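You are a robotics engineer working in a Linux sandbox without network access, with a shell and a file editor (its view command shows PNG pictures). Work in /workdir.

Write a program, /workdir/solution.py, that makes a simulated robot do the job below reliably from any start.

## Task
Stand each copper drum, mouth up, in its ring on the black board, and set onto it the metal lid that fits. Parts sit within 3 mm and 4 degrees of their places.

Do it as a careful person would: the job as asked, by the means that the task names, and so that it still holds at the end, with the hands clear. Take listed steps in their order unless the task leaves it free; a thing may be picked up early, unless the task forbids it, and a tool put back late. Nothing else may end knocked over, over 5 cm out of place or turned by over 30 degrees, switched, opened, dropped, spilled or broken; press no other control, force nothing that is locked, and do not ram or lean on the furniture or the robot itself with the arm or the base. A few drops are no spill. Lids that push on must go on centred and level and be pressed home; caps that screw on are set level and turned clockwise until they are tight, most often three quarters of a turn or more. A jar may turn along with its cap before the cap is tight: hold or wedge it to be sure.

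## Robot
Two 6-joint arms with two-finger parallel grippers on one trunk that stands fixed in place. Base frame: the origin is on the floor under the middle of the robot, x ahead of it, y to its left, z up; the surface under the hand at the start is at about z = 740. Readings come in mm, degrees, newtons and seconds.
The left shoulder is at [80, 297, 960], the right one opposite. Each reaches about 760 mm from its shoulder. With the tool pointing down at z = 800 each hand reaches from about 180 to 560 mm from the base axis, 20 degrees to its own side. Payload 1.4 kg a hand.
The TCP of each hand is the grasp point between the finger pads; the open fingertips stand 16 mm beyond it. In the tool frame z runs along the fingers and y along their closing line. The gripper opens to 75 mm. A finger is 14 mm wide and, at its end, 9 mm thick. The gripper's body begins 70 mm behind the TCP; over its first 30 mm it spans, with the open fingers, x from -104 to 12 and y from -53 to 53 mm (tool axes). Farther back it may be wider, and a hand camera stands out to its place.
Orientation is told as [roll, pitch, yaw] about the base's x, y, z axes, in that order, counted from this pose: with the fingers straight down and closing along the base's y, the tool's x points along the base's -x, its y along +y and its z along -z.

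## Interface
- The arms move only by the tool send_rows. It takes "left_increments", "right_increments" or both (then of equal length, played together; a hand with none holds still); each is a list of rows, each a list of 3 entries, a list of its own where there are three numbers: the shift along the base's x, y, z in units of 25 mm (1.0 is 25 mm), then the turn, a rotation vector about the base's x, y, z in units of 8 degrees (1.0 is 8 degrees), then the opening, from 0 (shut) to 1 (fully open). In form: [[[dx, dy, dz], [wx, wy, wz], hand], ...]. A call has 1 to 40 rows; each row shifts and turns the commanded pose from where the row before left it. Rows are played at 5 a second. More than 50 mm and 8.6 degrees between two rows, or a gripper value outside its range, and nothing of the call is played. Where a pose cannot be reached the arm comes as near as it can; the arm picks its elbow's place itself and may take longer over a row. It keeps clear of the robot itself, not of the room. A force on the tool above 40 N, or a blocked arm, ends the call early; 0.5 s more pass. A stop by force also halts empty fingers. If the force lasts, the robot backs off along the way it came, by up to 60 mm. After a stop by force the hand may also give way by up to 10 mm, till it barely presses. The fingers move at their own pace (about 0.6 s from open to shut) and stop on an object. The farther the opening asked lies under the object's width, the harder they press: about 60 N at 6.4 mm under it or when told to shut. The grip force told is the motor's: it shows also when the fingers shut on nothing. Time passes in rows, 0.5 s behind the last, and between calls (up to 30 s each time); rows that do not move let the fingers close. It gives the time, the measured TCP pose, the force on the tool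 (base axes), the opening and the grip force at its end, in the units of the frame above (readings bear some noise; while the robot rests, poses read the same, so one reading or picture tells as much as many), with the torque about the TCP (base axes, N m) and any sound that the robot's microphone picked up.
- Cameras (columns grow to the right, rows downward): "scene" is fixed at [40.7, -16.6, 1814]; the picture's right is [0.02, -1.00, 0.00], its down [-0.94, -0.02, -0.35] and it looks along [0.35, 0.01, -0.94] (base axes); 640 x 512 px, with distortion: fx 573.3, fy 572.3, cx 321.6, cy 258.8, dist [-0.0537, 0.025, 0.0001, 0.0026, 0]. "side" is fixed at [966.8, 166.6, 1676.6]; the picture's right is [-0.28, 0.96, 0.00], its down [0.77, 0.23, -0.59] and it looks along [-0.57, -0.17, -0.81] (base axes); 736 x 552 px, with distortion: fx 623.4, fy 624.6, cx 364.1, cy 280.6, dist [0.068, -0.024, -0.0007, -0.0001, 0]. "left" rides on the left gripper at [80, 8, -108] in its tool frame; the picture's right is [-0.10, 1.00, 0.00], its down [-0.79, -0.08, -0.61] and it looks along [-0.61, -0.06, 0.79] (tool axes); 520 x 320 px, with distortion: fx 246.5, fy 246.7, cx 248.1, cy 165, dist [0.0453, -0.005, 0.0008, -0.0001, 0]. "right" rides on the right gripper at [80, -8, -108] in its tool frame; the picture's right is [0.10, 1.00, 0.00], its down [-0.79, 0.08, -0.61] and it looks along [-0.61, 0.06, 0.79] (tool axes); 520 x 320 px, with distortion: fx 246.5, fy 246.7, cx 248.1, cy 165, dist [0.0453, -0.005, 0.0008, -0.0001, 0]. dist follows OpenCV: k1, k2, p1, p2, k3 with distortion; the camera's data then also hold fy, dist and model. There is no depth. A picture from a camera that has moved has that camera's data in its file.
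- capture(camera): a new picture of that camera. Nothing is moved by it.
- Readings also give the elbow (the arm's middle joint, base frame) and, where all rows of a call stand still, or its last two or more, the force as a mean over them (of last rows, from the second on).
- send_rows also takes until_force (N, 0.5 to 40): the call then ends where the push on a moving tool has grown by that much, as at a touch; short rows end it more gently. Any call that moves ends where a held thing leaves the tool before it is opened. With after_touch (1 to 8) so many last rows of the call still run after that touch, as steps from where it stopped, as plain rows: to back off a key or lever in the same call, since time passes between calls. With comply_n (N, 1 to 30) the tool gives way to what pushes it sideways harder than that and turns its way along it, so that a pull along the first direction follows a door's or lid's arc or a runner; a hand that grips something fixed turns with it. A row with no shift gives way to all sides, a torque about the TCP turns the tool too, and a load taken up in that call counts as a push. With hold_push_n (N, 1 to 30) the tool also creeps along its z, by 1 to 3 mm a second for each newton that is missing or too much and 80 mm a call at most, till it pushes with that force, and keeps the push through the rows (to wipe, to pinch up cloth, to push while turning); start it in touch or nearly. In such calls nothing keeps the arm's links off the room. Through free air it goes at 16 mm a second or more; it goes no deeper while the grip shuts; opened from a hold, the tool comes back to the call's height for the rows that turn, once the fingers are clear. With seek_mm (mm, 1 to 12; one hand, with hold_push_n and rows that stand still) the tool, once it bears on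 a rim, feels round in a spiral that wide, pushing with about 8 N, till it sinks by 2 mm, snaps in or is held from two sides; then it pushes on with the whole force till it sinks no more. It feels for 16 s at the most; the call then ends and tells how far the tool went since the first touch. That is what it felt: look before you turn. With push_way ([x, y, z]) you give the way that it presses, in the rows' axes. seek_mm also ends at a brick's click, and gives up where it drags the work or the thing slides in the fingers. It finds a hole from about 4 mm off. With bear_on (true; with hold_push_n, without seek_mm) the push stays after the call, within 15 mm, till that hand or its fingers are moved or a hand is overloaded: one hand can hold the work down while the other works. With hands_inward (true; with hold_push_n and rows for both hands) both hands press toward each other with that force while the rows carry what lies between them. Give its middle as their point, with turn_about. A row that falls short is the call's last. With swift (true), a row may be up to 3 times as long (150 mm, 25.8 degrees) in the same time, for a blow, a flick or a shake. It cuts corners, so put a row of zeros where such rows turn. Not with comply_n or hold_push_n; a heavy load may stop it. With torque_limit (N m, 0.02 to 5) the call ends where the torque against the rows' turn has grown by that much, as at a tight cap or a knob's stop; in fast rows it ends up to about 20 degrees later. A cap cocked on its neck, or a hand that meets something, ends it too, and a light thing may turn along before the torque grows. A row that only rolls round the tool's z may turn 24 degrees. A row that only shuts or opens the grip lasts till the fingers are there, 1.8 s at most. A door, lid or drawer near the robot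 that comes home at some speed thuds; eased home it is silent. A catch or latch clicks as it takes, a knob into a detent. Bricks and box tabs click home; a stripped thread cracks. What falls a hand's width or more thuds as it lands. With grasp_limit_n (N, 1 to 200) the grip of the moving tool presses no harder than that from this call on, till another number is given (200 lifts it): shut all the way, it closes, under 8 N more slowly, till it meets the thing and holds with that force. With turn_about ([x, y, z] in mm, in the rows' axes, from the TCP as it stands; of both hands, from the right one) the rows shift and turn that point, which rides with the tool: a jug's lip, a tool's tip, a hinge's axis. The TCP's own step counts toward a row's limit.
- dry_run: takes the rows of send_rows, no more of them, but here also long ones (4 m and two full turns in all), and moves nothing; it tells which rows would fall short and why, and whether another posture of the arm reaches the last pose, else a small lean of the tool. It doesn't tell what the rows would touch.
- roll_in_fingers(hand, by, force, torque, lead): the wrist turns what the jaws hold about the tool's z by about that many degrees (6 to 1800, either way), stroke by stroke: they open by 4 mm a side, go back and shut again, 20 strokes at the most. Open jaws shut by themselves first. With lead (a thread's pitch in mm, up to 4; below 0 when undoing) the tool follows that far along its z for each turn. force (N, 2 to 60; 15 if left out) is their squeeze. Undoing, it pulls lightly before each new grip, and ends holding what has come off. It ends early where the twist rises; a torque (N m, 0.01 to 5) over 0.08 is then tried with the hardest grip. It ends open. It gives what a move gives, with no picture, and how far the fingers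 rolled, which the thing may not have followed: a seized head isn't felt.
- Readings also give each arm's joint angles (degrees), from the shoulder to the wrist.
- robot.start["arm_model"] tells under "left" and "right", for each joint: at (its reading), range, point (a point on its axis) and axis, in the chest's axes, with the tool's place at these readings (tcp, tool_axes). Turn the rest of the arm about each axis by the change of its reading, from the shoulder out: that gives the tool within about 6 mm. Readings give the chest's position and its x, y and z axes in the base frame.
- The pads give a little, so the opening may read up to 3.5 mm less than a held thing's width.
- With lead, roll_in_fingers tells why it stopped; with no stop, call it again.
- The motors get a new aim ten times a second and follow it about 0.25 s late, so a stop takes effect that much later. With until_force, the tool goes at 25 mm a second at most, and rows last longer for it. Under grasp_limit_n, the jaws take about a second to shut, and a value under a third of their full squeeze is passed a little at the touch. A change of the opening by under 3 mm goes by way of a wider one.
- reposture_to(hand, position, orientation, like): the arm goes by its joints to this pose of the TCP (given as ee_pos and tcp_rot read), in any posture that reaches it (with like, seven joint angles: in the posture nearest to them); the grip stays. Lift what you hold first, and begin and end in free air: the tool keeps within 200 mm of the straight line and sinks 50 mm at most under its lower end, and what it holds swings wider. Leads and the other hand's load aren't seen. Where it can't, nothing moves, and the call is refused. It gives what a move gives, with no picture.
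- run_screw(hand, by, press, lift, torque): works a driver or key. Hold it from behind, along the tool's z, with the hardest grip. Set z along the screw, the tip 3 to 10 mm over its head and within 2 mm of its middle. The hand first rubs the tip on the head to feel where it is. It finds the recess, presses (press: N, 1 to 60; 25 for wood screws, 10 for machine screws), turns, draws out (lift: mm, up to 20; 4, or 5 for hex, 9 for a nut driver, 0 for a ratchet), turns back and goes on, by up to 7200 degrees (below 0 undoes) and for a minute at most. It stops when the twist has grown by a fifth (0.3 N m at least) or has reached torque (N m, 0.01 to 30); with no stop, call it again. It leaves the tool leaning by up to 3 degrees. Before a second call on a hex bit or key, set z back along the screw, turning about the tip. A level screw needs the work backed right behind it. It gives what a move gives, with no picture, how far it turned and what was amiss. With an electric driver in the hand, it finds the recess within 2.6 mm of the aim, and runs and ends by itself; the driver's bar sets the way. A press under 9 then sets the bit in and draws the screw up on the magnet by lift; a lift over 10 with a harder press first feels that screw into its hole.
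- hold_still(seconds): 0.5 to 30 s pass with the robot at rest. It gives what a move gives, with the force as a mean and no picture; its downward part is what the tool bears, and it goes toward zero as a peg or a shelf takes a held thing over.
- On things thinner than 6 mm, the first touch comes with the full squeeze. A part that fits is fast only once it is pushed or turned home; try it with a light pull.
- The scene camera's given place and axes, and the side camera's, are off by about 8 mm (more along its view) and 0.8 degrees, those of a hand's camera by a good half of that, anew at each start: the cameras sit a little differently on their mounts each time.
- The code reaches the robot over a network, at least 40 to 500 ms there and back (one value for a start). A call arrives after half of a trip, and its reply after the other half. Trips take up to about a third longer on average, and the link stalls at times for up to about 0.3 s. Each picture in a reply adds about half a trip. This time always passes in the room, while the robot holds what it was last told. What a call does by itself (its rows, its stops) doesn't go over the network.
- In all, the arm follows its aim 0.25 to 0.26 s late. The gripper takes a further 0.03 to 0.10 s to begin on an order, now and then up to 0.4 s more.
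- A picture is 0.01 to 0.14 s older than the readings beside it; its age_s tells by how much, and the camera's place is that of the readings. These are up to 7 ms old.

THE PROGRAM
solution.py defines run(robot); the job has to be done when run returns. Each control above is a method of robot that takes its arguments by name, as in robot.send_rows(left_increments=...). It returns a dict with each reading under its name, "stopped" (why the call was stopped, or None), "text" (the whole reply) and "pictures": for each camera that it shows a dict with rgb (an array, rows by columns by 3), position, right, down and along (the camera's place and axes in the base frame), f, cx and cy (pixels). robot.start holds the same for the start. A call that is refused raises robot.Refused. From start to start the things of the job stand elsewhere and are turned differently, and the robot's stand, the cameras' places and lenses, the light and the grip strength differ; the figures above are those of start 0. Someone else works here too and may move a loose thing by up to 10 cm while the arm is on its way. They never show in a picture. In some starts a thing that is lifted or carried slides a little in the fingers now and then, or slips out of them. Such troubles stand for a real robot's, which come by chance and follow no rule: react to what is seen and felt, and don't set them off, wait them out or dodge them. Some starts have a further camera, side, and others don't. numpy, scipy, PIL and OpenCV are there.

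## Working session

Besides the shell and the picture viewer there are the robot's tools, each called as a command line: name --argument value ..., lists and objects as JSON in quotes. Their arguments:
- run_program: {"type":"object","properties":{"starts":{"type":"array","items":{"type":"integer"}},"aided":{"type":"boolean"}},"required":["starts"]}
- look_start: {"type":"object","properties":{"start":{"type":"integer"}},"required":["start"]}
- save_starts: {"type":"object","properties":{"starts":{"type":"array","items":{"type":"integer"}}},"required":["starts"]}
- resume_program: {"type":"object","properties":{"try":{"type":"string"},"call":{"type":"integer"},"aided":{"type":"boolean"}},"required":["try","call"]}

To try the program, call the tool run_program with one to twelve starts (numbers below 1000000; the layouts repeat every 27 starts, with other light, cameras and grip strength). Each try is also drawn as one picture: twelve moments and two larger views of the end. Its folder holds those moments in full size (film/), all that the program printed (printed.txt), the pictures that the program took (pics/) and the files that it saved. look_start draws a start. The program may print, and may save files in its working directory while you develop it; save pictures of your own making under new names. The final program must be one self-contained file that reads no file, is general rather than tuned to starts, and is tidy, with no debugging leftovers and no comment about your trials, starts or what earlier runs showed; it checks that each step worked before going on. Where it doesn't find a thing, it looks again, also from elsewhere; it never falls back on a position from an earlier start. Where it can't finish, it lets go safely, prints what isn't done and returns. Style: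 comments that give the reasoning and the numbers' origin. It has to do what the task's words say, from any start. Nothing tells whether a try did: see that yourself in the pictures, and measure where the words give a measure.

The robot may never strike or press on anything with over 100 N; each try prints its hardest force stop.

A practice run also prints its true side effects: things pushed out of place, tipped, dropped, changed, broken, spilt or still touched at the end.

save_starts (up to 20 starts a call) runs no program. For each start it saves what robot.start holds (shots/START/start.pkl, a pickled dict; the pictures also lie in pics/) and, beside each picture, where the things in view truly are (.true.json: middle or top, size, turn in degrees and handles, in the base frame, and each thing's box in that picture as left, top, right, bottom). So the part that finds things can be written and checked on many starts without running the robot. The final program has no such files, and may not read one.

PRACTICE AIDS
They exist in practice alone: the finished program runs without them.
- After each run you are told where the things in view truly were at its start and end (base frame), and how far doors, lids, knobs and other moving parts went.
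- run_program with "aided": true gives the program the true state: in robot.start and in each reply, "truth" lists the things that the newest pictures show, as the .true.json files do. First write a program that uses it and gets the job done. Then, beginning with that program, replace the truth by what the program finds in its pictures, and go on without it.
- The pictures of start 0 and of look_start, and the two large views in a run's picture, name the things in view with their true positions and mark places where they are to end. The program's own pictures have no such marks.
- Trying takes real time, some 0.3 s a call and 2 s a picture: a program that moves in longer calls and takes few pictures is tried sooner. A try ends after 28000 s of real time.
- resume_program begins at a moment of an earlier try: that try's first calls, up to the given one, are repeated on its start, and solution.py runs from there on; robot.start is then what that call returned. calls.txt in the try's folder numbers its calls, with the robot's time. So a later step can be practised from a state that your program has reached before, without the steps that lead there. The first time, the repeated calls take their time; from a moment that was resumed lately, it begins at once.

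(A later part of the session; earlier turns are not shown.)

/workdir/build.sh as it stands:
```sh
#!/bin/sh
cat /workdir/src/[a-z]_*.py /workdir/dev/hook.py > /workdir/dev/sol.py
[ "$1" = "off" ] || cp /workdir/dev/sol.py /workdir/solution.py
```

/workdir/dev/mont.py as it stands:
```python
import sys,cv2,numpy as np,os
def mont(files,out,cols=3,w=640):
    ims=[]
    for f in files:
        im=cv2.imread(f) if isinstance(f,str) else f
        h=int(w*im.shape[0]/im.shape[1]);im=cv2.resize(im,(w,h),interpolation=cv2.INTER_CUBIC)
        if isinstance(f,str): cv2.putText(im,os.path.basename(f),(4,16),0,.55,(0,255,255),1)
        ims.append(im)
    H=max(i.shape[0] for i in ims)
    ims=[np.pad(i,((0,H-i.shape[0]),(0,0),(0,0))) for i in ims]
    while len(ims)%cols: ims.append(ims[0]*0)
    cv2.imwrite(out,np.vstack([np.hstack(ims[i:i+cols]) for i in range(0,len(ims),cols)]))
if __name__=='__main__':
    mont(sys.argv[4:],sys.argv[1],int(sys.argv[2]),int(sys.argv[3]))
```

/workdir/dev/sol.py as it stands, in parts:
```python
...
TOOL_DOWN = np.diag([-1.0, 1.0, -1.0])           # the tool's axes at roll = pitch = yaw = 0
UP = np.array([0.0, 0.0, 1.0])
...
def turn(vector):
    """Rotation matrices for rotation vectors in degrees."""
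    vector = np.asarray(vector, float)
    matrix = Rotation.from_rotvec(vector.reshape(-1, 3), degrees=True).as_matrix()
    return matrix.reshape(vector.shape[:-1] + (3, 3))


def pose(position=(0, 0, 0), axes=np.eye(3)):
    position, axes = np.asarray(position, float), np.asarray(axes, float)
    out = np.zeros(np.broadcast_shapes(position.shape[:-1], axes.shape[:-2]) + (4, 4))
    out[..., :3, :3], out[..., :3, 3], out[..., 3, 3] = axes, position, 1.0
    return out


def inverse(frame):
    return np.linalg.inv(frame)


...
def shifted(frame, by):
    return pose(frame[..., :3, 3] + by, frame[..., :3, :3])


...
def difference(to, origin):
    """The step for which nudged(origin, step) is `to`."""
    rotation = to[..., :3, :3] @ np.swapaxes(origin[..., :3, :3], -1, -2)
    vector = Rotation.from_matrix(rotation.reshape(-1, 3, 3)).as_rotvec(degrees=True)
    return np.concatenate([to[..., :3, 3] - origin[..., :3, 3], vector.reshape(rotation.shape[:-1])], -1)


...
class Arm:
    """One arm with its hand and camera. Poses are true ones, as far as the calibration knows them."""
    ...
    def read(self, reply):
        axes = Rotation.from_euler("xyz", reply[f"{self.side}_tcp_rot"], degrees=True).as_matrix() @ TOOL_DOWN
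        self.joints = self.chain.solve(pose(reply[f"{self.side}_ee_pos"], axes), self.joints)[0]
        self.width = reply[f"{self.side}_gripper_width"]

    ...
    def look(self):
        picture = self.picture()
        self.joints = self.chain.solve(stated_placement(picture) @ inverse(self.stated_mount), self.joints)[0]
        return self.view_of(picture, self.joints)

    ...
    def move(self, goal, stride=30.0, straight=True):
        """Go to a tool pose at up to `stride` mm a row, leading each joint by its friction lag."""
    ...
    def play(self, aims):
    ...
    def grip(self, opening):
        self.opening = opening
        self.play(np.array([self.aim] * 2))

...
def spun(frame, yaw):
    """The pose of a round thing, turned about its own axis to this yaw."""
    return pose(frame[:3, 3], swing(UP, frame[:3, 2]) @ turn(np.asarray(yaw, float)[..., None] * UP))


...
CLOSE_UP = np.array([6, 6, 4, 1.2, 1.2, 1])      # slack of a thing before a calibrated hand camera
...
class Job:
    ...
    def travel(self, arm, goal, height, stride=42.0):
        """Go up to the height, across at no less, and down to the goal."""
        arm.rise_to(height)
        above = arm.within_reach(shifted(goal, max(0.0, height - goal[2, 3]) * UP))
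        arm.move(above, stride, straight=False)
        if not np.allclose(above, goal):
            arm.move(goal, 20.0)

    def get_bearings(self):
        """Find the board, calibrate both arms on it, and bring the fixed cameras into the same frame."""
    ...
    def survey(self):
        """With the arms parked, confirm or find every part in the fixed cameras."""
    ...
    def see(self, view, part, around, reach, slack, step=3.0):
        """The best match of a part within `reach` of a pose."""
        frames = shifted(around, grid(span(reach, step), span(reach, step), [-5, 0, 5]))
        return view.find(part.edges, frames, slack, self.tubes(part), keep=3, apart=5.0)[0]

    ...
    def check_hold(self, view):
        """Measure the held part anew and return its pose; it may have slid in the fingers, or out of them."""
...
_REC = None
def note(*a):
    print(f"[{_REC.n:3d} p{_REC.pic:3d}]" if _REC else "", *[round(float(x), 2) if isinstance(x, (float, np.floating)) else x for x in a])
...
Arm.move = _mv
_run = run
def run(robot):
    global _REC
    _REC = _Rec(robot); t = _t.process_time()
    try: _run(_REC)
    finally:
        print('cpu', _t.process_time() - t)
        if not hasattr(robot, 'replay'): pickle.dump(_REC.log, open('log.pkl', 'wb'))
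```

```bash
cd /workdir && cat src/d_job.py
```

```text
# ---------------------------------------------------------------- choosing grasps

GRIP_DEPTH = 10.0                                # of the TCP under a drum's rim: the pads lie wholly on the wall
WALL_OPENING, KNOB_OPENING = 30.0, 56.0          # 13 mm of play at either side of a wall or a knob
APPROACH = 60.0                                  # a part is first looked at from this far back along the fingers
CLEAR_HEIGHT = TABLE_Z + 165.0                   # a TCP here has its fingertips 30 mm over the tallest lidded drum
LEANS = (0, 8, -8, 14, -14, 20, -20, 25, 30, 35, 40, 45, 50)    # of the fingers, about their closing line
EASY_LEAN = 20                                   # leaning more, the camera sees too little of the seat
PLINTH_FRONT, PLINTH_HALF_WIDTH = 195.0, 420.0   # the plate that carries the arms, with 25 mm to spare


@dataclass
class Plan:
    arm: Arm
    grasp: np.ndarray                            # the tool's pose in the part's frame
    pick_yaw: float                              # how the part's frame is turned when taken ...
    put_yaw: float                               # ... and when set down; the parts are round, so any will do
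    cost: float


def spun(frame, yaw):
    """The pose of a round thing, turned about its own axis to this yaw."""
    return pose(frame[:3, 3], swing(UP, frame[:3, 2]) @ turn(np.asarray(yaw, float)[..., None] * UP))


def working_opening(part):
    return WALL_OPENING if part.is_drum else KNOB_OPENING


def grasps(part, leans):
    """Tool poses in the part's frame, with their leans. The fingers close level, across the wall or the knob."""
    if part.is_drum:
        spots = [(0, side * (part.radius - WALL_INSET), part.height - GRIP_DEPTH) for side in (-1, 1)]
    else:
        spots = [(0, 0, KNOB_MIDDLE)]
    return [(pose(spot, turn([0, -lean, 0]) @ TOOL_DOWN), lean) for lean in leans for spot in spots]


def crowding(tools, opening, tubes):
    """The cost of having a hand at these poses among other things; infinite where it would touch one."""
    fingers = [(x, side * (opening / 2 + thickness), z) for side in (-1, 1)
               for x, thickness, z in ((0, 9, 16), (7, 9, 0), (-15, 9, 0), (7, 14, -30), (-35, 14, -30), (7, 24, -55))]
    body = grid([-104, -46, 12], [-53, 0, 53], [-70])
    camera = grid([65, 105], [-28, 0, 28], [-88, -128])         # a box round the camera's stated place
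    points = carry_points(tools, np.vstack([fingers, body, camera]))
    room = points[..., 2] - TABLE_Z
    for tube in tubes:
        room = np.minimum(room, tube.clearance(points))
    on_plinth = (points[..., 0] < PLINTH_FRONT) & (np.abs(points[..., 1]) < PLINTH_HALF_WIDTH) & (points[..., 2] < 930)
    room = np.where(on_plinth, 0, room).min(-1)
    return np.where(room > 2.0, np.maximum(0, 16.0 - room) ** 2 / 8.0, np.inf)


# ---------------------------------------------------------------- the job

FOUND = 0.62                                     # the least score of a true match; false ones stay under it
ON_TABLE = np.array([10, 10, 8, 1.5, 1.5, 1])    # slack of a thing on the table in a fixed camera's picture
CLOSE_UP = np.array([6, 6, 4, 1.2, 1.2, 1])      # slack of a thing before a calibrated hand camera
IN_HAND = np.array([4, 4, 4, 4, 4, 1])           # slack of a held thing: it may have slid or tipped in the fingers


class Job:
    def __init__(self, robot):
        self.robot = robot
        self.arms = [Arm(robot, side) for side in ("left", "right")]
        self.cameras = [name for name in ("scene", "side") if name in robot.start["pictures"]]
        self.corrections = {}                    # of the fixed cameras' stated poses
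        self.drums = [Part("drum", size) for size in range(3)]
        self.lids = [Part("lid", size) for size in range(3)]
        self.parts = self.drums + self.lids
        self.board, self.board_edges = None, board_edges()
        self.held = None                         # (arm, part, the part's pose in the tool's frame)

    # ---- what is where

    def seat(self, part):
        """Where a part belongs, in the board's frame. A lid follows its drum as that really stands."""
        if part.is_drum:
            return pose((0, RING_Y[part.size], BOARD_HEIGHT))
        drum = self.drums[part.size]
        return inverse(self.board) @ drum.pose @ pose((0, 0, drum.height - PLUG_HEIGHT))

    def tubes(self, without=None):
        return ring_tubes(self.board) + [tube for part in self.parts if part is not without for tube in part.tubes()]

    def obstacles(self, part):
        """The other things as solids, but for a drum that the part itself lies in."""
        def holds(tube):
            return np.linalg.norm(tube.frame[:2, 3] - part.pose[:2, 3]) < tube.inner
        return [tube if holds(tube) else Tube(tube.frame, 0, tube.outer, tube.foot, tube.top) for tube in self.tubes(part)]

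    def fixed_views(self):
        pictures = {name: self.robot.capture(camera=name)["pictures"][name] for name in self.cameras}
        return {name: View(picture, self.corrections.get(name, np.eye(4)) @ stated_placement(picture))
                for name, picture in pictures.items()}

    def park(self, arm):
        """Draw the arm back to its own side, out of the fixed cameras' way."""
        goal = arm.looking_from(72.0 * np.sign(arm.chain.foot[1]), 250.0, 1000.0)
        if np.linalg.norm(goal[:3, 3] - arm.tool[:3, 3]) > 40.0:
            arm.rise_to(CLEAR_HEIGHT)
            arm.opening = FULL_OPENING
            arm.move(goal, 42.0, straight=False)

    def travel(self, arm, goal, height, stride=42.0):
        """Go up to the height, across at no less, and down to the goal."""
        arm.rise_to(height)
        above = arm.within_reach(shifted(goal, max(0.0, height - goal[2, 3]) * UP))
        arm.move(above, stride, straight=False)
        if not np.allclose(above, goal):
            arm.move(goal, 20.0)

    def get_bearings(self):
        """Find the board, calibrate both arms on it, and bring the fixed cameras into the same frame."""
        for arm in self.arms:
            self.park(arm)
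        spots = grid(np.arange(230, 620, 6), np.arange(-480, 400, 6), span(12, 4))
        frames = pose(np.c_[spots[:, :2], np.full(len(spots), TABLE_Z)], turn(spots[:, 2:] * UP))
        seen = {name: view.find(self.board_edges, frames, [20, 20, 10, 0.8, 0.8, 5], width=4.0)[0]
                for name, view in self.fixed_views().items()}
        best = max(seen.values(), key=lambda match: match.score)
        if best.score < 0.4:
            raise Trouble("the board is not to be seen")
        rough = np.array([*best.pose[:2, 3], difference(best.pose, np.eye(4))[5]])
        self.board = pose((*rough[:2], TABLE_Z), turn(rough[2] * UP))
        sightings = [(index, *sighting) for index, arm in enumerate(self.arms) for sighting in self.sight_board(arm)]

        def misfit(unknown):
            board, zeros = pose((*unknown[:2], TABLE_Z), turn(unknown[2] * UP)), unknown[3:].reshape(2, 6)
            # Weights: the fixed camera's stated error, and about 2 mm and 0.4 degrees of play in an arm.
            terms = [(unknown[:3] - rough) / [14, 14, 1], (zeros / ZERO_ERROR).ravel()]
            for index, joints, from_camera in sightings:
                arm = self.arms[index]
                seen_at = arm.chain.forward(joints + zeros[index]) @ arm.mount @ from_camera
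                terms.append(difference(seen_at, board) / [2, 2, 2, 0.4, 0.4, 0.4])
            return np.concatenate(terms)

        solved = least_squares(misfit, np.r_[rough, np.zeros(12)], loss="soft_l1", f_scale=2.0).x
        self.board = pose((*solved[:2], TABLE_Z), turn(solved[2] * UP))
        for arm, zero in zip(self.arms, solved[3:].reshape(2, 6)):
            arm.zero = zero
        self.corrections = {name: self.board @ inverse(match.pose) for name, match in seen.items() if match.score > 0.4}
        note("calibrated", solved, misfit(solved)[15:].reshape(-1, 6).std(0), {k: round(m.score, 2) for k, m in seen.items()})

    def sight_board(self, arm):
        """Joint angles and the board's pose in the camera's frame, from unlike postures."""
        target = self.board[:3, 3] - [30.0, 0, 0]               # from there the board shows above the fingers
        bearing = arm.chain.bearing(target)
        distance = np.linalg.norm(target[:2] - arm.chain.foot)
        inward = -np.sign(arm.chain.foot[1])
        stations = [(bearing - 12 * inward, min(distance, 330), 1010, 25 * inward, 0),
                    (bearing, min(distance, 400), 965, 0, -6),
                    (bearing + 4 * inward, min(distance - 40, 440), 930, bearing - 10 * inward, 12),
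                    (bearing - 4 * inward, min(distance + 30, 430), CLEAR_HEIGHT, -15 * inward, 0)]
        shots = []
        for way, far, height, yaw, lean in stations:
            arm.move(arm.within_reach(arm.looking_from(way, max(far, 235.0), height, yaw, lean)), 42.0, straight=False)
            picture = arm.picture()
            shots.append((picture, arm.chain.solve(stated_placement(picture) @ inverse(arm.stated_mount), arm.joints)[0]))
        self.park(arm)
        fingers = arm.find_mount([picture for picture, _ in shots])
        arm.tint = arm.view_of(*shots[0]).tint
        note(arm.side, "mount", fingers.pose[:3, 3], fingers.share, arm.tint)
        sightings = []
        for picture, joints in shots:
            view = arm.view_of(picture, joints)
            # Uncalibrated, the camera may point 9 degrees amiss: try the board turned about the camera.
            turns = pose(view.eye, turn(grid(span(9, 1), span(9, 1), span(9, 1.5)))) @ pose(-view.eye)
            starts = view.candidates(self.board_edges, turns @ self.board, 4.0, (), 6, 8.0)
            match = max((view.fit(self.board_edges, start, start, [25, 25, 25, 4, 4, 4], ring_tubes(start), (12, 9, 6, 4, 3, 2, 2))
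                         for start in starts), key=lambda m: m.score)
            note("  board", round(match.score, 2), match.count, difference(match.pose, self.board))
            if match.score > FOUND:
                sightings.append((joints, inverse(view.placement) @ match.pose))
        if not sightings:
            raise Trouble(f"the {arm.side} hand's camera does not find the board")
        return sightings

    def survey(self):
        """With the arms parked, confirm or find every part in the fixed cameras."""
        views = [view for name, view in self.fixed_views().items() if name in self.corrections]
        table = pose(grid(np.arange(220, 780, 4), np.arange(-800, 600, 4), [TABLE_Z]))
        missing = []
        for part in self.lids + self.drums:
            if part.is_drum and part.seated and self.lids[part.size].seated:
                continue                                        # hidden under its lid, which stands for both
            if part.pose is not None:
                match = max((view.fit(part.edges, part.pose, part.pose, ON_TABLE, self.tubes(part)) for view in views),
                            key=lambda m: m.score)
                note("  confirm", part.name, round(match.score, 2), difference(match.pose, part.pose))
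                if match.score > FOUND:
                    continue
            missing.append(part)
        for part in missing:
            part.pose, part.seated = None, False
        offers = []
        for view in views:
            for part in missing:
                offers += [(match, part) for match in view.find(part.edges, table, ON_TABLE, self.tubes(), keep=4)]
            self.accept(offers)
            missing = [part for part in missing if part.pose is None]

    def accept(self, offers):
        """Give the parts their best matches; no two can stand in one place."""
        for match, part in sorted(offers, key=lambda offer: -offer[0].score):
            taken = any(other.pose is not None and np.linalg.norm(other.pose[:3, 3] - match.pose[:3, 3]) < 40.0
                        for other in self.parts)
            if part.pose is None and match.score > FOUND and not taken:
                part.pose = pose((*match.pose[:2, 3], TABLE_Z))
                note("  found", part.name, round(match.score, 2), match.pose[:3, 3])

    # ---- planning

    def plan(self, part, start, end, leans, on_board):
        """The easiest way to take a part from one pose to another in one grasp, or None."""
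        options = grasps(part, leans)
        frames, yaws = np.array([grasp for grasp, _ in options]), np.arange(-180, 180, 10.0)
        tubes, best = self.obstacles(part), None
        lean_cost = np.array([lean ** 2 / 40.0 for _, lean in options])
        for arm in self.arms:
            costs = []
            for place in (start, end):
                tools = spun(place, yaws)[None] @ frames[:, None]
                cost = crowding(tools, working_opening(part), tubes) + arm.strain(tools)
                cost += 0.5 * arm.strain(shifted(tools, 35.0 * UP))
                cost += (((yaws - arm.chain.bearing(place[:3, 3]) + 180) % 360 - 180) / 70.0) ** 2
                costs.append(cost)
            if on_board:
                # The camera sees widest to its sides: turned square to the board, it sees the other rings.
                costs[1] += (np.maximum(0, np.abs(yaws) - 10) / 12.0) ** 2
            total = costs[0].min(1) + costs[1].min(1) + lean_cost
            index = total.argmin()
            if np.isfinite(total[index]) and (best is None or total[index] < best.cost):
                best = Plan(arm, frames[index], yaws[costs[0][index].argmin()], yaws[costs[1][index].argmin()], total[index])
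        return best

    def plan_via_table(self, part, seat, leans):
        """A first leg to a free spot on the table from which the part can be seated easily, and that spot."""
        spots = grid(np.arange(320, 560, 20), np.arange(-560, 460, 20), [TABLE_Z])
        local = carry_points(inverse(self.board), spots)
        off_board = np.hypot(np.maximum(np.abs(local[:, 0]) - BOARD_HALF_WIDTH, 0),
                             np.maximum(np.abs(local[:, 1] - np.mean(BOARD_ENDS)) - np.ptp(BOARD_ENDS) / 2, 0))
        room = np.min([off_board] + [tube.clearance(spots) for tube in self.obstacles(part)], 0) - part.radius
        spots = spots[(room > 15.0) & (local[:, 0] > 0) & (local[:, 0] < 250.0)]
        placer = min(self.arms, key=lambda arm: np.linalg.norm(seat[:2, 3] - arm.chain.foot))
        taker = min(self.arms, key=lambda arm: np.linalg.norm(part.pose[:2, 3] - arm.chain.foot))
        rim = part.radius if part.is_drum else 0.0
        far = [np.linalg.norm(spots[:, :2] - arm.chain.foot, axis=1) for arm in (placer, taker)]
        awkward = (np.maximum(0, far[0] - rim - 440) + 0.5 * np.maximum(0, far[1] - 560)
                   + 0.1 * np.linalg.norm(spots - part.pose[:3, 3], axis=1))
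        tried = []
        for spot in spots[np.argsort(awkward)]:
            if len(tried) < 5 and all(np.linalg.norm(spot - other) > 45.0 for other in tried):
                tried.append(spot)
                onward = self.plan(part, pose(spot), seat, leans, True)
                first = onward and self.plan(part, part.pose, pose(spot), LEANS, False)
                if first:
                    return first, pose(spot)
        return None, None

    # ---- handling

    def see(self, view, part, around, reach, slack, step=3.0):
        """The best match of a part within `reach` of a pose."""
        frames = shifted(around, grid(span(reach, step), span(reach, step), [-5, 0, 5]))
        return view.find(part.edges, frames, slack, self.tubes(part), keep=3, apart=5.0)[0]

    def pick(self, part, plan):
        """Take the part and lift it a little. Returns its pose where it stood, as this arm reckons it."""
        arm, start = plan.arm, spun(part.pose, plan.pick_yaw)
        arm.opening = FULL_OPENING
        self.travel(arm, start @ plan.grasp @ pose((0, 0, -APPROACH)), CLEAR_HEIGHT)
        for back in (28.0, 0.0, 0.0, 0.0, None):
            view = arm.look()
            match = self.see(view, part, start, 15.0, CLOSE_UP)
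            note("  see", part.name, round(match.score, 2), round(match.share, 2), match.count, difference(match.pose, start))
            if match.share < 0.55:
                part.pose = None
                raise Trouble(f"the {part.name} is no longer where it was")
            start = spun(match.pose, plan.pick_yaw)
            miss = (inverse(start @ plan.grasp) @ arm.tool)[:3, 3]
            note("  miss", miss)
            if np.all(np.abs(miss) < (2.5, 2.5, 3.0)) or back is None:
                break
            arm.opening = working_opening(part)
            arm.settle(start @ plan.grasp @ pose((0, 0, -back)), within=2.0)
        if np.abs(miss).max() > 6.0:
            raise Trouble(f"the hand does not get into place at the {part.name}")
        arm.grip(0.0)
        note("  shut", arm.width)
        self.held = (arm, part, inverse(arm.tool) @ start)
        arm.move(shifted(arm.tool, 30.0 * UP), 10.0)
        self.check_hold(arm.look())
        return start

    def check_hold(self, view):
        """Measure the held part anew and return its pose; it may have slid in the fingers, or out of them."""
        arm, part, in_hand = self.held
        expected, tubes = arm.tool @ in_hand, self.tubes(part)
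        match = view.fit(part.edges, expected, expected, IN_HAND, tubes)
        if match.score < 0.75:
            steps = grid(span(9, 3), span(9, 3), span(9, 3), span(12, 6), span(12, 6), [0])
            moves = nudged(arm.tool, steps) @ in_hand
            match = max([match] + view.find(part.edges, moves, IN_HAND, tubes, keep=4, apart=3.0), key=lambda m: m.score)
        note("  held", round(match.score, 2), round(match.share, 2), match.count, arm.width, difference(match.pose, expected), "tcp in part", (inverse(match.pose) @ arm.tool)[:3, 3])
        if match.share < 0.5 or (not part.is_drum and arm.width < KNOB_RADIUS / 2):
            raise Trouble(f"the {part.name} is not in the hand")
        self.held = (arm, part, inverse(arm.tool) @ match.pose)
        return match.pose

    def see_board(self, view, around, part, part_pose):
        """The board's pose as this view has it, from its own edges and those of the parts seated on it."""
        for slack, reaches in ((CLOSE_UP, (8, 6, 4)), (CLOSE_UP, (3, 2, 2))):
            shift = around @ inverse(self.board)
            others = [other for other in self.parts if other is not part and other.pose is not None]
            solids = {other: other.tubes(shift @ other.pose) for other in others}
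            common = ring_tubes(around) + part.tubes(part_pose)
            edges = self.board_edges[view.showing(self.board_edges, around, common + sum(solids.values(), []))]
            for other in others:
                if other.seated:
                    tubes = common + sum((solids[one] for one in others if one is not other), [])
                    own = other.edges[(other.edges.channel != COPPER) & view.showing(other.edges, shift @ other.pose, tubes)]
                    edges += own.placed(inverse(self.board) @ other.pose)
            if len(edges.point) < 25:
                raise Trouble("too little of the board is in view")
            if reaches[0] > 3:
                around = view.candidates(edges, shifted(around, grid(span(10, 2), span(10, 2), span(6, 3))), 3.0, (), 1, 0)[0]
            match = view.fit(edges, around, pose(around[:3, 3], self.board[:3, :3]), slack, reaches=reaches)
            around = match.pose
        note("  board", round(match.share, 2), match.count, difference(match.pose, self.board))
        if match.share < 0.5:
            raise Trouble("the board is not clear in the hand's picture")
        return match.pose

    def carry(self, end, hover):
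        """Bring the held part to `hover` over a pose, passing 25 mm over whatever stands near its way."""
        arm, part, in_hand = self.held
        goal = arm.within_reach(shifted(end, hover * UP) @ inverse(in_hand))
        track = (arm.chain.forward(arm.route(goal, False)) @ in_hand)[:, :3, 3] * [1, 1, 0] + TABLE_Z * UP
        tops = [tube.frame[2, 3] + tube.top for tube in self.obstacles(part)
                if tube.clearance(track).min() < part.radius + 30.0]
        above_underside = (arm.tool - arm.tool @ in_hand)[2, 3]
        self.travel(arm, goal, max(tops + [TABLE_Z + 5.0]) + 25.0 + above_underside, 30.0)

    def tool_for(self, held, seat, height):
        """The tool pose that holds the part square over the seat, at a height."""
        arm = self.held[0]
        wanted = pose(seat[:3, 3] + height * seat[:3, 2], swing(held[:3, 2], seat[:3, 2]) @ held[:3, :3])
        return wanted @ inverse(held) @ arm.tool

    def let_go(self, opening):
        arm = self.held[0]
        self.held = None
        arm.grip(opening)
        arm.move(arm.tool @ pose((0, 0, -40.0)), 10.0)

    def put_down(self, spot):
        """Set the held part on the table."""
        arm, part, _ = self.held
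        self.carry(spot, 25.0)
        held = self.check_hold(arm.look())
        arm.settle(self.tool_for(held, spot, 4.0), 8.0, within=2.5)
        arm.move(self.tool_for(self.check_hold(arm.look()), spot, -6.0), 4.0)      # the soft arm takes up the excess
        part.pose = pose(spot[:3, 3])
        self.let_go(working_opening(part))

    def seat_part(self, plan):
        """Line the held part up over its seat, lower it, and let go once it is seen to be home."""
        arm, part, _ = self.held
        seat, board = self.seat(part), self.board
        # A ring is a funnel 18 mm deep that opens 4 mm wider than the wall; a lid's plug has far less play.
        hover, within = (26.0, 2.0) if part.is_drum else (11.0, 1.0)
        self.carry(spun(board @ seat, plan.put_yaw), hover + 22.0)
        lowered, tries = False, 0
        for _ in range(14):
            view = arm.look()
            held = self.check_hold(view)
            board = self.see_board(view, board, part, held)
            offset = (inverse(board @ seat) @ held)[:3, 3]
            aside, tilt = np.hypot(*offset[:2]), angle_between(held[:3, 2], board[:3, 2])
            note("  OFFSET", offset, round(tilt, 1), "lowered" if lowered else "")
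            if lowered and offset[2] < 2.0 and aside < 3.0:
                break
            tries += 1
            lined_up = aside < within + 0.15 * tries and tilt < 2.0 + 0.2 * tries and offset[2] < hover + 6.0
            if lined_up or (lowered and aside < 2.5):
                arm.move(self.tool_for(held, board @ seat, -3.0), 5.0)
                lowered = True
            else:
                arm.settle(self.tool_for(held, board @ seat, hover), 8.0, within=within)
                lowered = False
        else:
            raise Trouble(f"the {part.name} does not go home")
        part.pose = self.board @ inverse(board) @ held
        self.let_go(18.0 if part.is_drum else 44.0)
        self.inspect(arm, part, board)

    def inspect(self, arm, part, board):
        """Measure a placed part against its seat."""
        view, seat = arm.look(), self.seat(part)
        match = self.see(view, part, board @ inverse(self.board) @ part.pose, 9.0, IN_HAND)
        board = self.see_board(view, board, part, match.pose)
        part.pose = self.board @ inverse(board) @ match.pose
        offset = inverse(self.board @ seat) @ part.pose
        tilt = angle_between(offset[:3, 2], UP)
        note("  INSPECT", part.name, round(match.score, 2), offset[:3, 3], round(tilt, 1))
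        part.seated = match.share > 0.55 and np.hypot(*offset[:2, 3]) < 2.5 and offset[2, 3] < 2.5 and tilt < 2.5
        if part.seated:
            part.pose = self.board @ seat @ pose((*offset[:2, 3], 0))

    def transfer(self, part):
        seat = self.board @ self.seat(part)
        easy = [lean for lean in LEANS if abs(lean) <= EASY_LEAN]
        plan, spot = self.plan(part, part.pose, seat, easy, True), None
        if plan is None:
            plan, spot = self.plan_via_table(part, seat, easy)
        if plan is None:
            raise Trouble(f"no hand reaches the {part.name}")
        note("PLAN", part.name, plan.arm.side, part.pose[:3, 3], plan.grasp[:3, 3], "lean", round(np.degrees(np.arcsin(plan.grasp[0, 2]))), plan.pick_yaw, plan.put_yaw, round(plan.cost, 1), None if spot is None else spot[:3, 3])
        start = self.pick(part, plan)
        if spot is None:
            self.seat_part(plan)
        else:
            self.put_down(spun(shifted(spot, (start[2, 3] - TABLE_Z) * UP), plan.put_yaw))

    def work(self):
        self.get_bearings()
        for _ in range(24):
            self.survey()
            to_do = [drum for drum in self.drums if not drum.seated] or [lid for lid in self.lids if not lid.seated]
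            found = [part for part in to_do if part.pose is not None]
            if not found:
                return
            try:
                self.transfer(found[0])
            except Trouble as trouble:
                print(f"Taking stock again: {trouble}.")
                if self.held:
                    self.held[1].pose = None
                    self.let_go(KNOB_OPENING)
            for arm in self.arms:
                self.park(arm)


def run(robot):
    job = Job(robot)
    try:
        job.work()
    except (Trouble, robot.Refused) as trouble:
        print(f"Stopping: {trouble}.")
    left = [part.name for part in job.parts if not part.seated]
    print("Not in place: " + ", ".join(left) + "." if left else "All drums stand in their rings with their lids on.")
```

run_program --starts '[5]'

```text
start 5: the program ran to its end; ended at 96 s after 48 calls; force stops 0; side effects: sample drum medium is still touched; picture: runs/004_start5/film.png
truly, at the start (base frame, mm): small sample drum middle [372.0, 143.0, 766.0], turned 157.0 degrees; small sample lid middle [494.0, -319.0, 764.0], turned -92.0 degrees; medium sample drum middle [581.0, 8.0, 770.0], turned -33.0 degrees; medium sample lid middle [408.0, -648.0, 764.0], turned 7.0 degrees; large sample drum middle [512.0, -169.0, 774.0], turned -93.0 degrees; large sample lid middle [547.0, -519.0, 764.0], turned -90.0 degrees
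truly, at the end (base frame, mm): small sample drum middle [372.0, 143.0, 766.0], turned 157.0 degrees; small sample lid middle [494.0, -319.0, 764.0], turned -92.0 degrees; medium sample drum middle [597.0, -3.0, 770.0], turned -34.0 degrees; medium sample lid middle [408.0, -648.0, 764.0], turned 7.0 degrees; large sample drum middle [512.0, -169.0, 774.0], turned -93.0 degrees; large sample lid middle [547.0, -519.0, 764.0], turned -90.0 degrees; leaflet middle [798.0, -246.0, 873.0], turned -90.0 degrees

[ 28 p 14]   found large drum 0.93 [ 518.8 -170.4  742.1]
[ 28 p 14]   found medium drum 0.92 [586.3   6.2 743.3]
[ 28 p 14] PLAN medium drum right [586.3   6.2 740. ] [ 0.  51.5 50. ] lean -14 150.0 10.0 18.7 None
[ 30 p 14]       mv r [548.  -31.2 905. ] len 663.8 err [ 1.4 -3.3 -3.  -0.2  0.5 -0.1] F [-5.9, -4.1, -1.0]
[ 31 p 14]       mv r [548.  -31.2 848.2] len 53.9 err [ 2.6  1.4 -0.8 -0.1 -0.4  0. ] F [-0.3, -0.2, 0.5]
[ 32 p 15]   see medium drum 0.91 0.98 157 [ 4.1  6.7  2.7  1.  -0.8 -0. ]
[ 32 p 15]   miss [  0.1   1.7 -57.4]
[ 33 p 15]       mv r [557.8 -29.8 818.7] len 29.46 err [ 0.4 -2.7  0.6  0.2 -0.   0. ] F [-3.0, -2.0, 1.6]
[ 34 p 15]       mv r [557.8 -29.8 818.7] len 2.76 err [-2.3 -1.1  1.9 -0.1  0.4  0. ] F [-6.8, -5.7, 0.3]
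[ 35 p 15]       mv r [557.8 -29.8 818.7] len 3.15 err [ 3.7  3.4  3.1  0.6 -0.7  0.1] F [-7.9, -7.1, 0.4]
[ 36 p 16]   see medium drum 0.8 0.9 150 [ 0.3 -0.2  0.6  0.  -0.1 -0. ]
[ 36 p 16]   miss [  1.   -6.1 -30.2]
[ 37 p 16]       mv r [564.2 -32.9 792.1] len 30.85 err [-1.   2.2  7.1  0.3 -0.4  0.4] F [4.0, 4.1, 6.1]
[ 38 p 16]       mv r [564.2 -32.9 792.1] len 7.49 err [-0.6  2.   6.9  0.2 -0.3  0.3] F [-6.0, -3.2, 4.8]
[ 39 p 16]       mv r [564.2 -32.9 792.1] len 7.18 err [ 2.6  3.   6.7  0.6 -0.7  0.2] F [-9.0, -4.3, 6.1]
[ 40 p 17]   see medium drum 0.65 0.76 148 [ 3.8 -2.7 -1.5 -0.   0.2  0. ]
[ 40 p 17]   miss [-2.6 -5.3 -8.9]
[ 41 p 17]       mv r [568.2 -35.5 790.8] len 10.69 err [-1.1  5.2  6.6  1.1 -0.1  0.4] F [-7.9, -2.5, 7.3]
[ 42 p 17]       mv r [568.2 -35.5 790.8] len 8.5 err [ 1.5  4.2  6.7  1.2 -0.5  0.2] F [-2.5, 1.2, 9.4]
[ 43 p 17]       mv r [568.2 -35.5 790.8] len 8.04 err [ 1.9  4.   6.2  1.  -0.6  0.2] F [-7.7, -2.3, 10.9]
[ 44 p 18]   see medium drum 0.63 0.73 146 [ 2.6 -2.7  0.2  0.3  0.1  0. ]
[ 44 p 18]   miss [-3.3 -6.8 -7.1]
[ 45 p 18]       mv r [570.9 -38.5 790.8] len 10.4 err [-0.   6.2  5.5  0.7 -0.9  0.3] F [-2.6, 4.2, 13.7]
[ 46 p 18]       mv r [570.9 -38.5 790.8] len 8.3 err [ 9.2 -4.5  6.6  0.7 -1.4 -0.3] F [-5.1, -0.4, 9.5]
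[ 47 p 18]       mv r [570.9 -38.5 790.8] len 12.18 err [ 8.  -4.1  7.6 -0.2 -1.8 -0.6] F [-3.3, -2.0, 8.4]
[ 48 p 19]   see medium drum 0.64 0.75 145 [ 9.5 -9.7 -1.1 -0.5  0.  -0. ]
[ 48 p 19]   miss [-2.5 -5.3 -9.4]
Taking stock again: the hand does not get into place at the medium drum.
Stopping: the right arm cannot reach [579. -41. 905.].
Not in place: small drum, medium drum, large drum, small lid, medium lid, large lid.
cpu 16.534992858
```

```bash
cd /workdir && head -60 runs/004_start5/printed.txt; ls runs/004_start5 runs/004_start5/pics
```

```text
[  5 p  2]       mv l [ 137.3  537.8 1000. ] len 185.25 err [-0.1 -0.9  3.1  0.6 -0.3 -0.1] F [-0.4, -3.8, -2.7]
[  6 p  2]       mv r [ 137.2 -537.8 1000. ] len 117.59 err [-0.6 -0.3 -0.4  0.5  0.1  0.1] F [-0.1, 1.4, -1.5]
[  9 p  4]       mv l [ 263.2   40.  1010. ] len 512.73 err [-2.6  1.6 -5.3  0.6  0.8  0.2] F [-3.2, 4.7, -3.3]
[ 11 p  5]       mv l [235.4 -59.5 965. ] len 111.52 err [ 2.9  0.2 -1.1  0.1 -0.5  0. ] F [-3.3, 6.4, -2.7]
[ 13 p  6]       mv l [ 224.9 -108.   930. ] len 60.81 err [-1.  -1.6 -0.  -0.1  0.1 -0. ] F [0.4, -1.4, 2.5]
[ 15 p  7]       mv l [275.1 -72.4 905. ] len 68.03 err [-0.8  1.6 -1.7  0.7  0.5 -0.3] F [-2.3, 3.4, -1.1]
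[ 17 p  8]       mv l [ 137.3  537.8 1000. ] len 631.23 err [ 1.5  0.8  0.2  0.6 -0.4 -0. ] F [1.7, 1.2, 0.7]
[ 17 p  8] left mount [-6.6 -0.3  5.7] 1.0 [1.1 1.  0.8]
[ 17 p  8]   board 0.96 303 [-21.8   9.   -6.6   1.6   0.5  -2.2]
[ 17 p  8]   board 0.95 332 [-18.8   5.   -2.7   1.2   0.4  -2.2]
[ 17 p  8]   board 0.97 292 [-10.7   4.1  -0.2   1.4  -0.5  -2.1]
[ 17 p  8]   board 0.95 254 [-16.2   6.3  -2.5   1.3   0.5  -1.9]
[ 18 p  8]       mv r [ 328.  -287.4 1010. ] len 315.61 err [-1.7  1.  -1.   0.1  0.2 -0.3] F [-4.2, -1.2, -2.1]
[ 20 p  9]       mv r [ 319.5 -231.9  965. ] len 70.37 err [ 0.1  0.1  0.9 -0.2 -0.8  0.2] F [0.4, -0.1, 1.5]
[ 22 p 10]       mv r [ 282.5 -224.7  930. ] len 52.09 err [2.8 1.6 1.4 0.2 0.  0.1] F [3.9, 0.3, 1.2]
[ 24 p 11]       mv r [ 353.1 -244.6  905. ] len 75.87 err [-4.2 -2.1 -0.8 -0.5  0.3  0.1] F [-5.3, -0.5, -2.4]
[ 26 p 12]       mv r [ 137.2 -537.8 1000. ] len 372.45 err [ 1.8  1.3  0.3 -0.2 -0.5 -0.4] F [-0.2, 1.4, -2.5]
[ 26 p 12] right mount [ 1.4 -1.2 -5.2] 1.0 [1.1 1.  0.8]
[ 26 p 12]   board 0.96 283 [-23.1   4.8  -0.6   1.    2.3  -0.4]
[ 26 p 12]   board 0.92 333 [-23.8   2.4  -0.1   0.8   2.7  -0.6]
[ 26 p 12]   board 0.91 230 [-20.9  -0.   -4.8   0.5   2.6  -0.4]
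[ 26 p 12]   board 0.92 227 [-20.2   1.8   0.5   1.    2.4  -0.9]
[ 26 p 12] calibrated [ 345.1 -233.8    0.3   -0.4    0.3   -0.2   -1.5   -0.5    1.9    0.3   -0.3   -0.2   -1.8    1.3   -0.5] [0.5 0.4 0.3 0.3 0.3 0.4] {'scene': np.float64(0.95), 'side': np.float64(0.82)}
[ 28 p 14]   found small lid 0.94 [ 502.  -321.2  741.2]
[ 28 p 14]   found medium lid 0.94 [ 418.4 -650.3  741.9]
[ 28 p 14]   found large lid 0.94 [ 556.4 -520.8  741.4]
[ 28 p 14]   found large drum 0.93 [ 518.8 -170.4  742.1]
[ 28 p 14]   found medium drum 0.92 [586.3   6.2 743.3]
[ 28 p 14] PLAN medium drum right [586.3   6.2 740. ] [ 0.  51.5 50. ] lean -14 150.0 10.0 18.7 None
[ 30 p 14]       mv r [548.  -31.2 905. ] len 663.8 err [ 1.4 -3.3 -3.  -0.2  0.5 -0.1] F [-5.9, -4.1, -1.0]
[ 31 p 14]       mv r [548.  -31.2 848.2] len 53.9 err [ 2.6  1.4 -0.8 -0.1 -0.4  0. ] F [-0.3, -0.2, 0.5]
[ 32 p 15]   see medium drum 0.91 0.98 157 [ 4.1  6.7  2.7  1.  -0.8 -0. ]
[ 32 p 15]   miss [  0.1   1.7 -57.4]
[ 33 p 15]       mv r [557.8 -29.8 818.7] len 29.46 err [ 0.4 -2.7  0.6  0.2 -0.   0. ] F [-3.0, -2.0, 1.6]
[ 34 p 15]       mv r [557.8 -29.8 818.7] len 2.76 err [-2.3 -1.1  1.9 -0.1  0.4  0. ] F [-6.8, -5.7, 0.3]
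[ 35 p 15]       mv r [557.8 -29.8 818.7] len 3.15 err [ 3.7  3.4  3.1  0.6 -0.7  0.1] F [-7.9, -7.1, 0.4]
[ 36 p 16]   see medium drum 0.8 0.9 150 [ 0.3 -0.2  0.6  0.  -0.1 -0. ]
[ 36 p 16]   miss [  1.   -6.1 -30.2]
[ 37 p 16]       mv r [564.2 -32.9 792.1] len 30.85 err [-1.   2.2  7.1  0.3 -0.4  0.4] F [4.0, 4.1, 6.1]
[ 38 p 16]       mv r [564.2 -32.9 792.1] len 7.49 err [-0.6  2.   6.9  0.2 -0.3  0.3] F [-6.0, -3.2, 4.8]
[ 39 p 16]       mv r [564.2 -32.9 792.1] len 7.18 err [ 2.6  3.   6.7  0.6 -0.7  0.2] F [-9.0, -4.3, 6.1]
[ 40 p 17]   see medium drum 0.65 0.76 148 [ 3.8 -2.7 -1.5 -0.   0.2  0. ]
[ 40 p 17]   miss [-2.6 -5.3 -8.9]
[ 41 p 17]       mv r [568.2 -35.5 790.8] len 10.69 err [-1.1  5.2  6.6  1.1 -0.1  0.4] F [-7.9, -2.5, 7.3]
[ 42 p 17]       mv r [568.2 -35.5 790.8] len 8.5 err [ 1.5  4.2  6.7  1.2 -0.5  0.2] F [-2.5, 1.2, 9.4]
[ 43 p 17]       mv r [568.2 -35.5 790.8] len 8.04 err [ 1.9  4.   6.2  1.  -0.6  0.2] F [-7.7, -2.3, 10.9]
[ 44 p 18]   see medium drum 0.63 0.73 146 [ 2.6 -2.7  0.2  0.3  0.1  0. ]
[ 44 p 18]   miss [-3.3 -6.8 -7.1]
[ 45 p 18]       mv r [570.9 -38.5 790.8] len 10.4 err [-0.   6.2  5.5  0.7 -0.9  0.3] F [-2.6, 4.2, 13.7]
[ 46 p 18]       mv r [570.9 -38.5 790.8] len 8.3 err [ 9.2 -4.5  6.6  0.7 -1.4 -0.3] F [-5.1, -0.4, 9.5]
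[ 47 p 18]       mv r [570.9 -38.5 790.8] len 12.18 err [ 8.  -4.1  7.6 -0.2 -1.8 -0.6] F [-3.3, -2.0, 8.4]
[ 48 p 19]   see medium drum 0.64 0.75 145 [ 9.5 -9.7 -1.1 -0.5  0.  -0. ]
[ 48 p 19]   miss [-2.5 -5.3 -9.4]
Taking stock again: the hand does not get into place at the medium drum.
Stopping: the right arm cannot reach [579. -41. 905.].
Not in place: small drum, medium drum, large drum, small lid, medium lid, large lid.
cpu 16.534992858
runs/004_start5:
calls.txt
film
film.png
pics
printed.txt
solution.py

runs/004_start5/pics:
000_left.json
000_left.png
000_right.json
000_right.png
000_scene.json
000_scene.png
000_side.json
000_side.png
002_left.json
002_left.png
004_right.json
004_right.png
008_scene.json
008_scene.png
009_side.json
009_side.png
012_left.json
012_left.png
014_left.json
014_left.png
017_left.json
017_left.png
019_left.json
019_left.png
024_right.json
024_right.png
026_right.json
026_right.png
028_right.json
028_right.png
031_right.json
031_right.png
033_scene.json
033_scene.png
034_side.json
034_side.png
039_right.json
039_right.png
044_right.json
044_right.png
049_right.json
049_right.png
054_right.json
054_right.png
058_right.json
058_right.png
```

View /workdir/runs/004_start5/film.png

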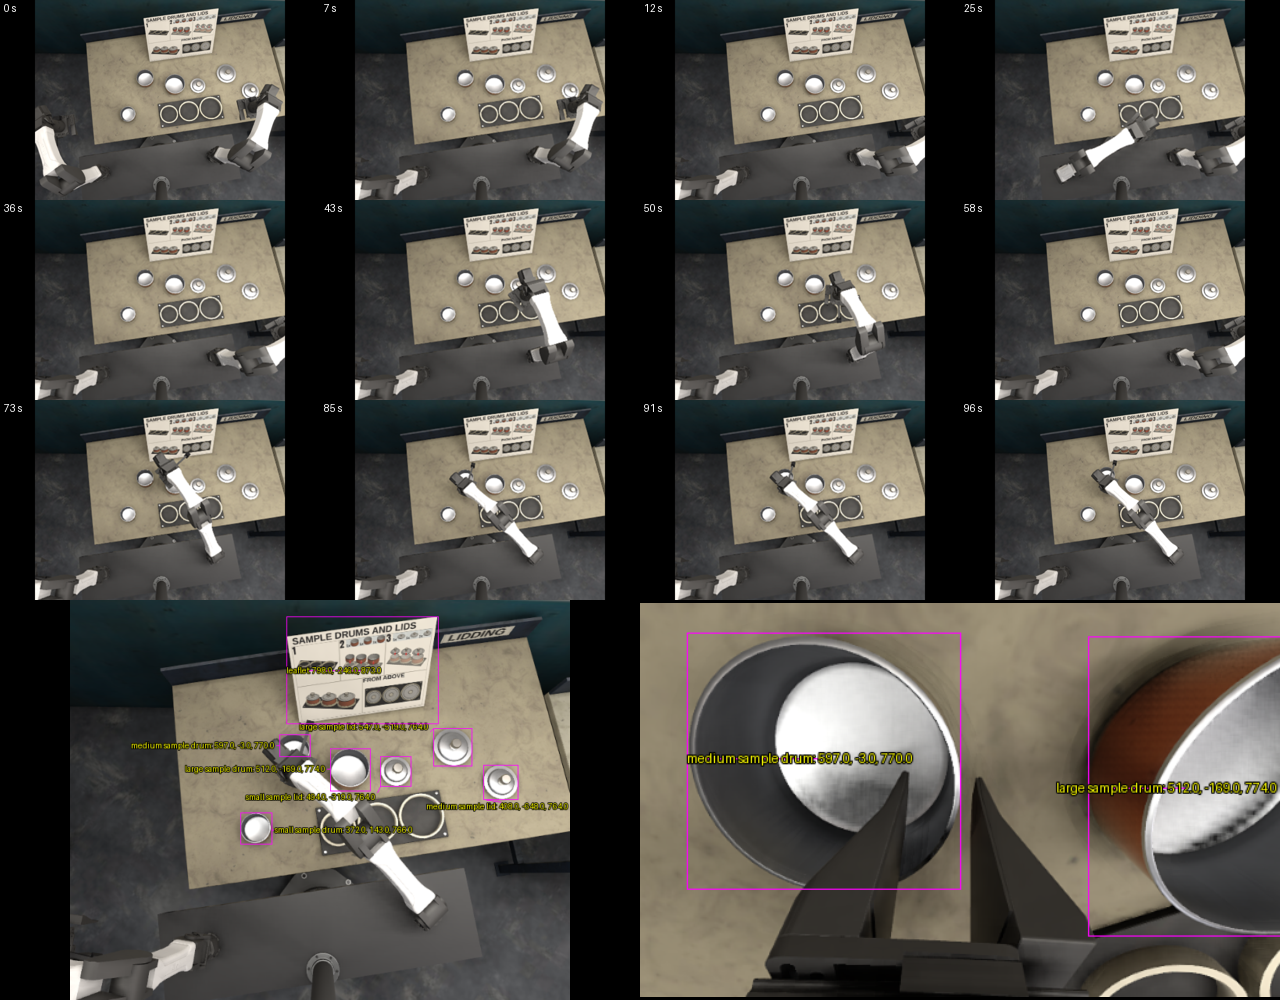

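```bash
cd /workdir && python3 dev/mont.py /tmp/m.png 2 780 runs/004_start5/pics/0{39,44,49,54}_right.png; cat runs/004_start5/calls.txt | tail -30
```

```text
19 43.5 s capture
20 45.7 s send_rows
21 45.9 s capture
22 47.8 s send_rows
23 48.0 s capture
24 50.2 s send_rows
25 50.4 s capture
26 54.1 s send_rows
27 57.6 s capture
28 57.8 s capture
29 72.4 s send_rows
30 75.1 s send_rows
31 76.9 s send_rows
32 77.1 s capture
33 79.4 s send_rows
34 80.5 s send_rows
35 81.6 s send_rows
36 81.8 s capture
37 84.1 s send_rows
38 85.2 s send_rows
39 86.3 s send_rows
40 86.5 s capture
41 88.4 s send_rows
42 89.7 s send_rows
43 91.0 s send_rows
44 91.2 s capture
45 93.0 s send_rows
46 94.3 s send_rows
47 95.7 s send_rows
48 95.8 s capture
```

View /tmp/m.png

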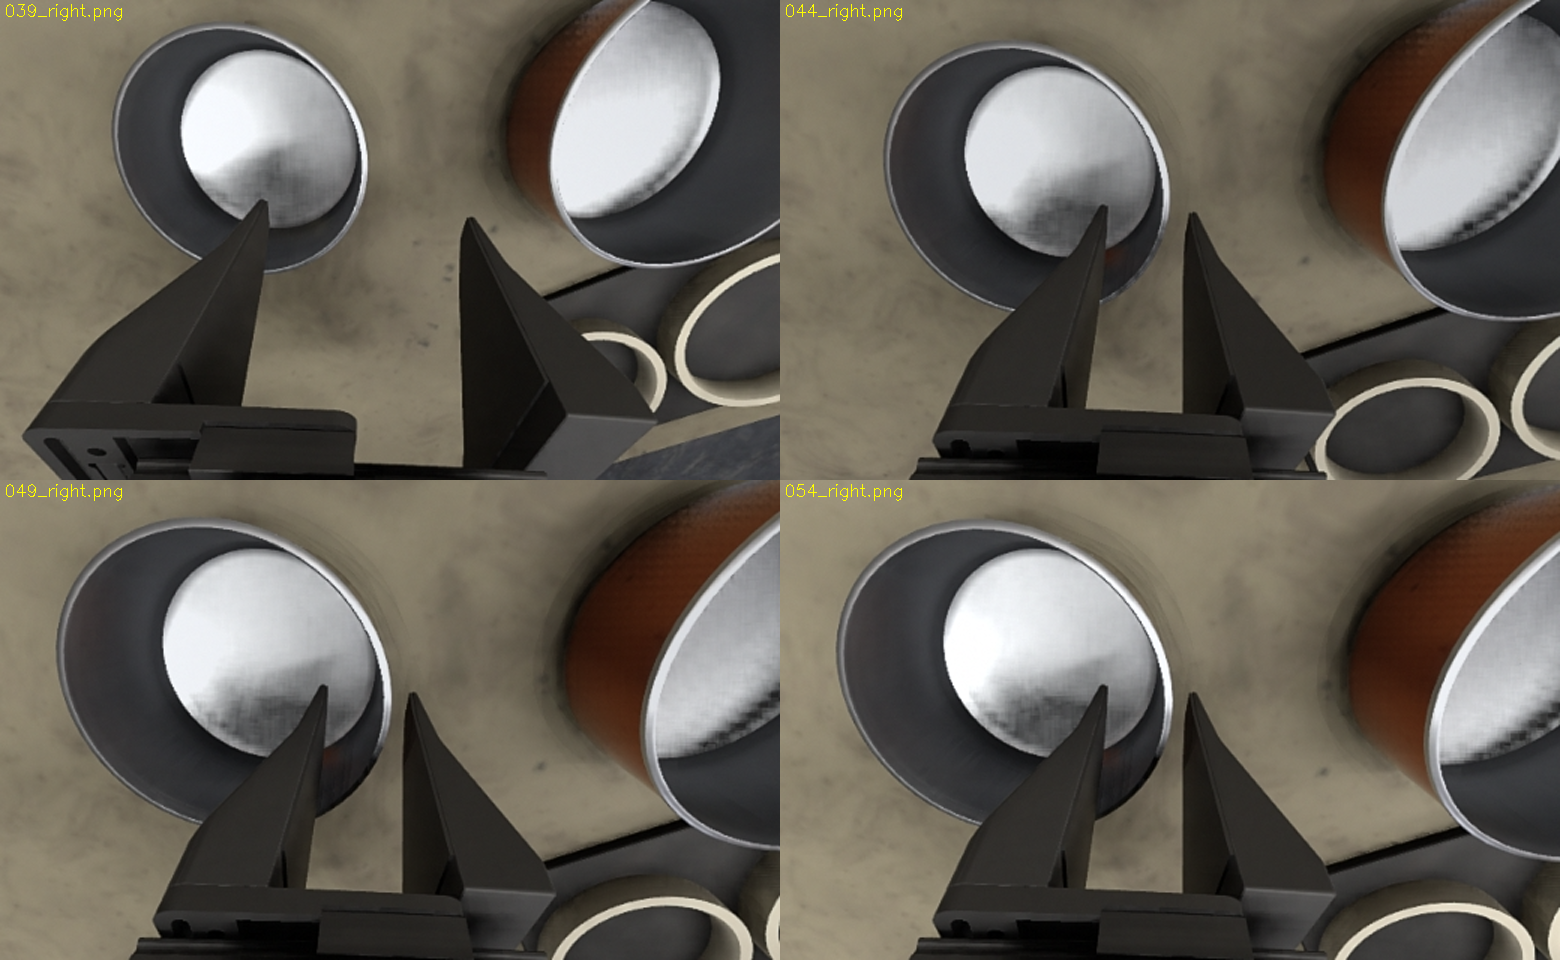

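```bash
cd /workdir && python3 - <<'E'
import re
s=open('dev/hook.py').read()
s=s.replace("if not hasattr(robot, 'replay'): pickle.dump(_REC.log, open('log.pkl', 'wb'))","if type(robot).__name__ != 'Replay': pickle.dump(_REC.log, open('log.pkl', 'wb')); pickle.dump(_PLAYS, open('plays.pkl', 'wb'))")
s=s.replace("_run = run\n","""_PLAYS = []
_play = Arm.play
def _pl(self, aims, *a, **k):
    j0, a0 = self.joints.copy(), self.aim.copy()
    try: return _play(self, aims, *a, **k)
    finally: _PLAYS.append((self.side, _REC.n, j0, a0, np.array(aims), self.joints.copy(), self.width))
Arm.play = _pl
_run = run
""")
open('dev/hook.py','w').write(s)
E
cat > dev/exp1.py <<'E'

def _run(robot):
    job = Job(robot); job.get_bearings(); job.survey()
    part = job.drums[2]; arm = job.arms[1]
    for lean, depth, dx in ((0, 0, 0), (0, 8, 0), (0, 16, 0), (15, 0, 0), (15, 10, 0), (15, 20, 0), (-14, 0, 0)):
        grasp = pose((dx, -(part.radius - 2), part.height - depth), turn([0, -lean, 0]) @ TOOL_DOWN)
        yaw = 0
        start = spun(part.pose, yaw)
        arm.opening = 44
        job.travel(arm, start @ grasp @ pose((0, 0, -50)), 880)
        m = job.see(arm.look(), part, start, 24, CLOSE_UP); start = spun(m.pose, yaw)
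        note('TRY', lean, depth, m.score, start[:3, 3])
        arm.move(start @ grasp @ pose((0, 0, -25)), 10)
        arm.move(start @ grasp, 6)
        m = job.see(arm.look(), part, start, 12, CLOSE_UP)
        note(' open ', m.score, 'moved', difference(m.pose, start), 'tcp', (inverse(m.pose) @ arm.tool)[:3, 3] - [0, 0, part.height])
        arm.grip(0)
        m = job.see(arm.look(), part, start, 12, CLOSE_UP)
        note(' shut ', arm.width, m.score, 'moved', difference(m.pose, start), 'tcp', (inverse(m.pose) @ arm.tool)[:3, 3] - [0, 0, part.height])
        job.held = (arm, part, inverse(arm.tool) @ m.pose)
        down = arm.tool
        arm.move(shifted(arm.tool, 25 * UP), 8)
        try: job.check_hold(arm.look())
        except Trouble as t: note(t)
        arm.move(shifted(down, -2 * UP), 5)
        part.pose = pose((*m.pose[:2, 3], 740))
        arm.grip(44); arm.move(shifted(arm.tool, 50 * UP), 10)
    rng = np.random.default_rng(0)
    for base in (pose((380, -200, 900), TOOL_DOWN), pose((500, -100, 880), turn([0, -15, 0]) @ TOOL_DOWN)):
        arm.move(base, 20)
        for i in range(25):
            arm.play(np.array([arm.aim + rng.normal(0, 0.45, 6)] * 2))
E
./build.sh off; cat dev/sol.py dev/exp1.py > solution.py
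```

```text
(no output)
```

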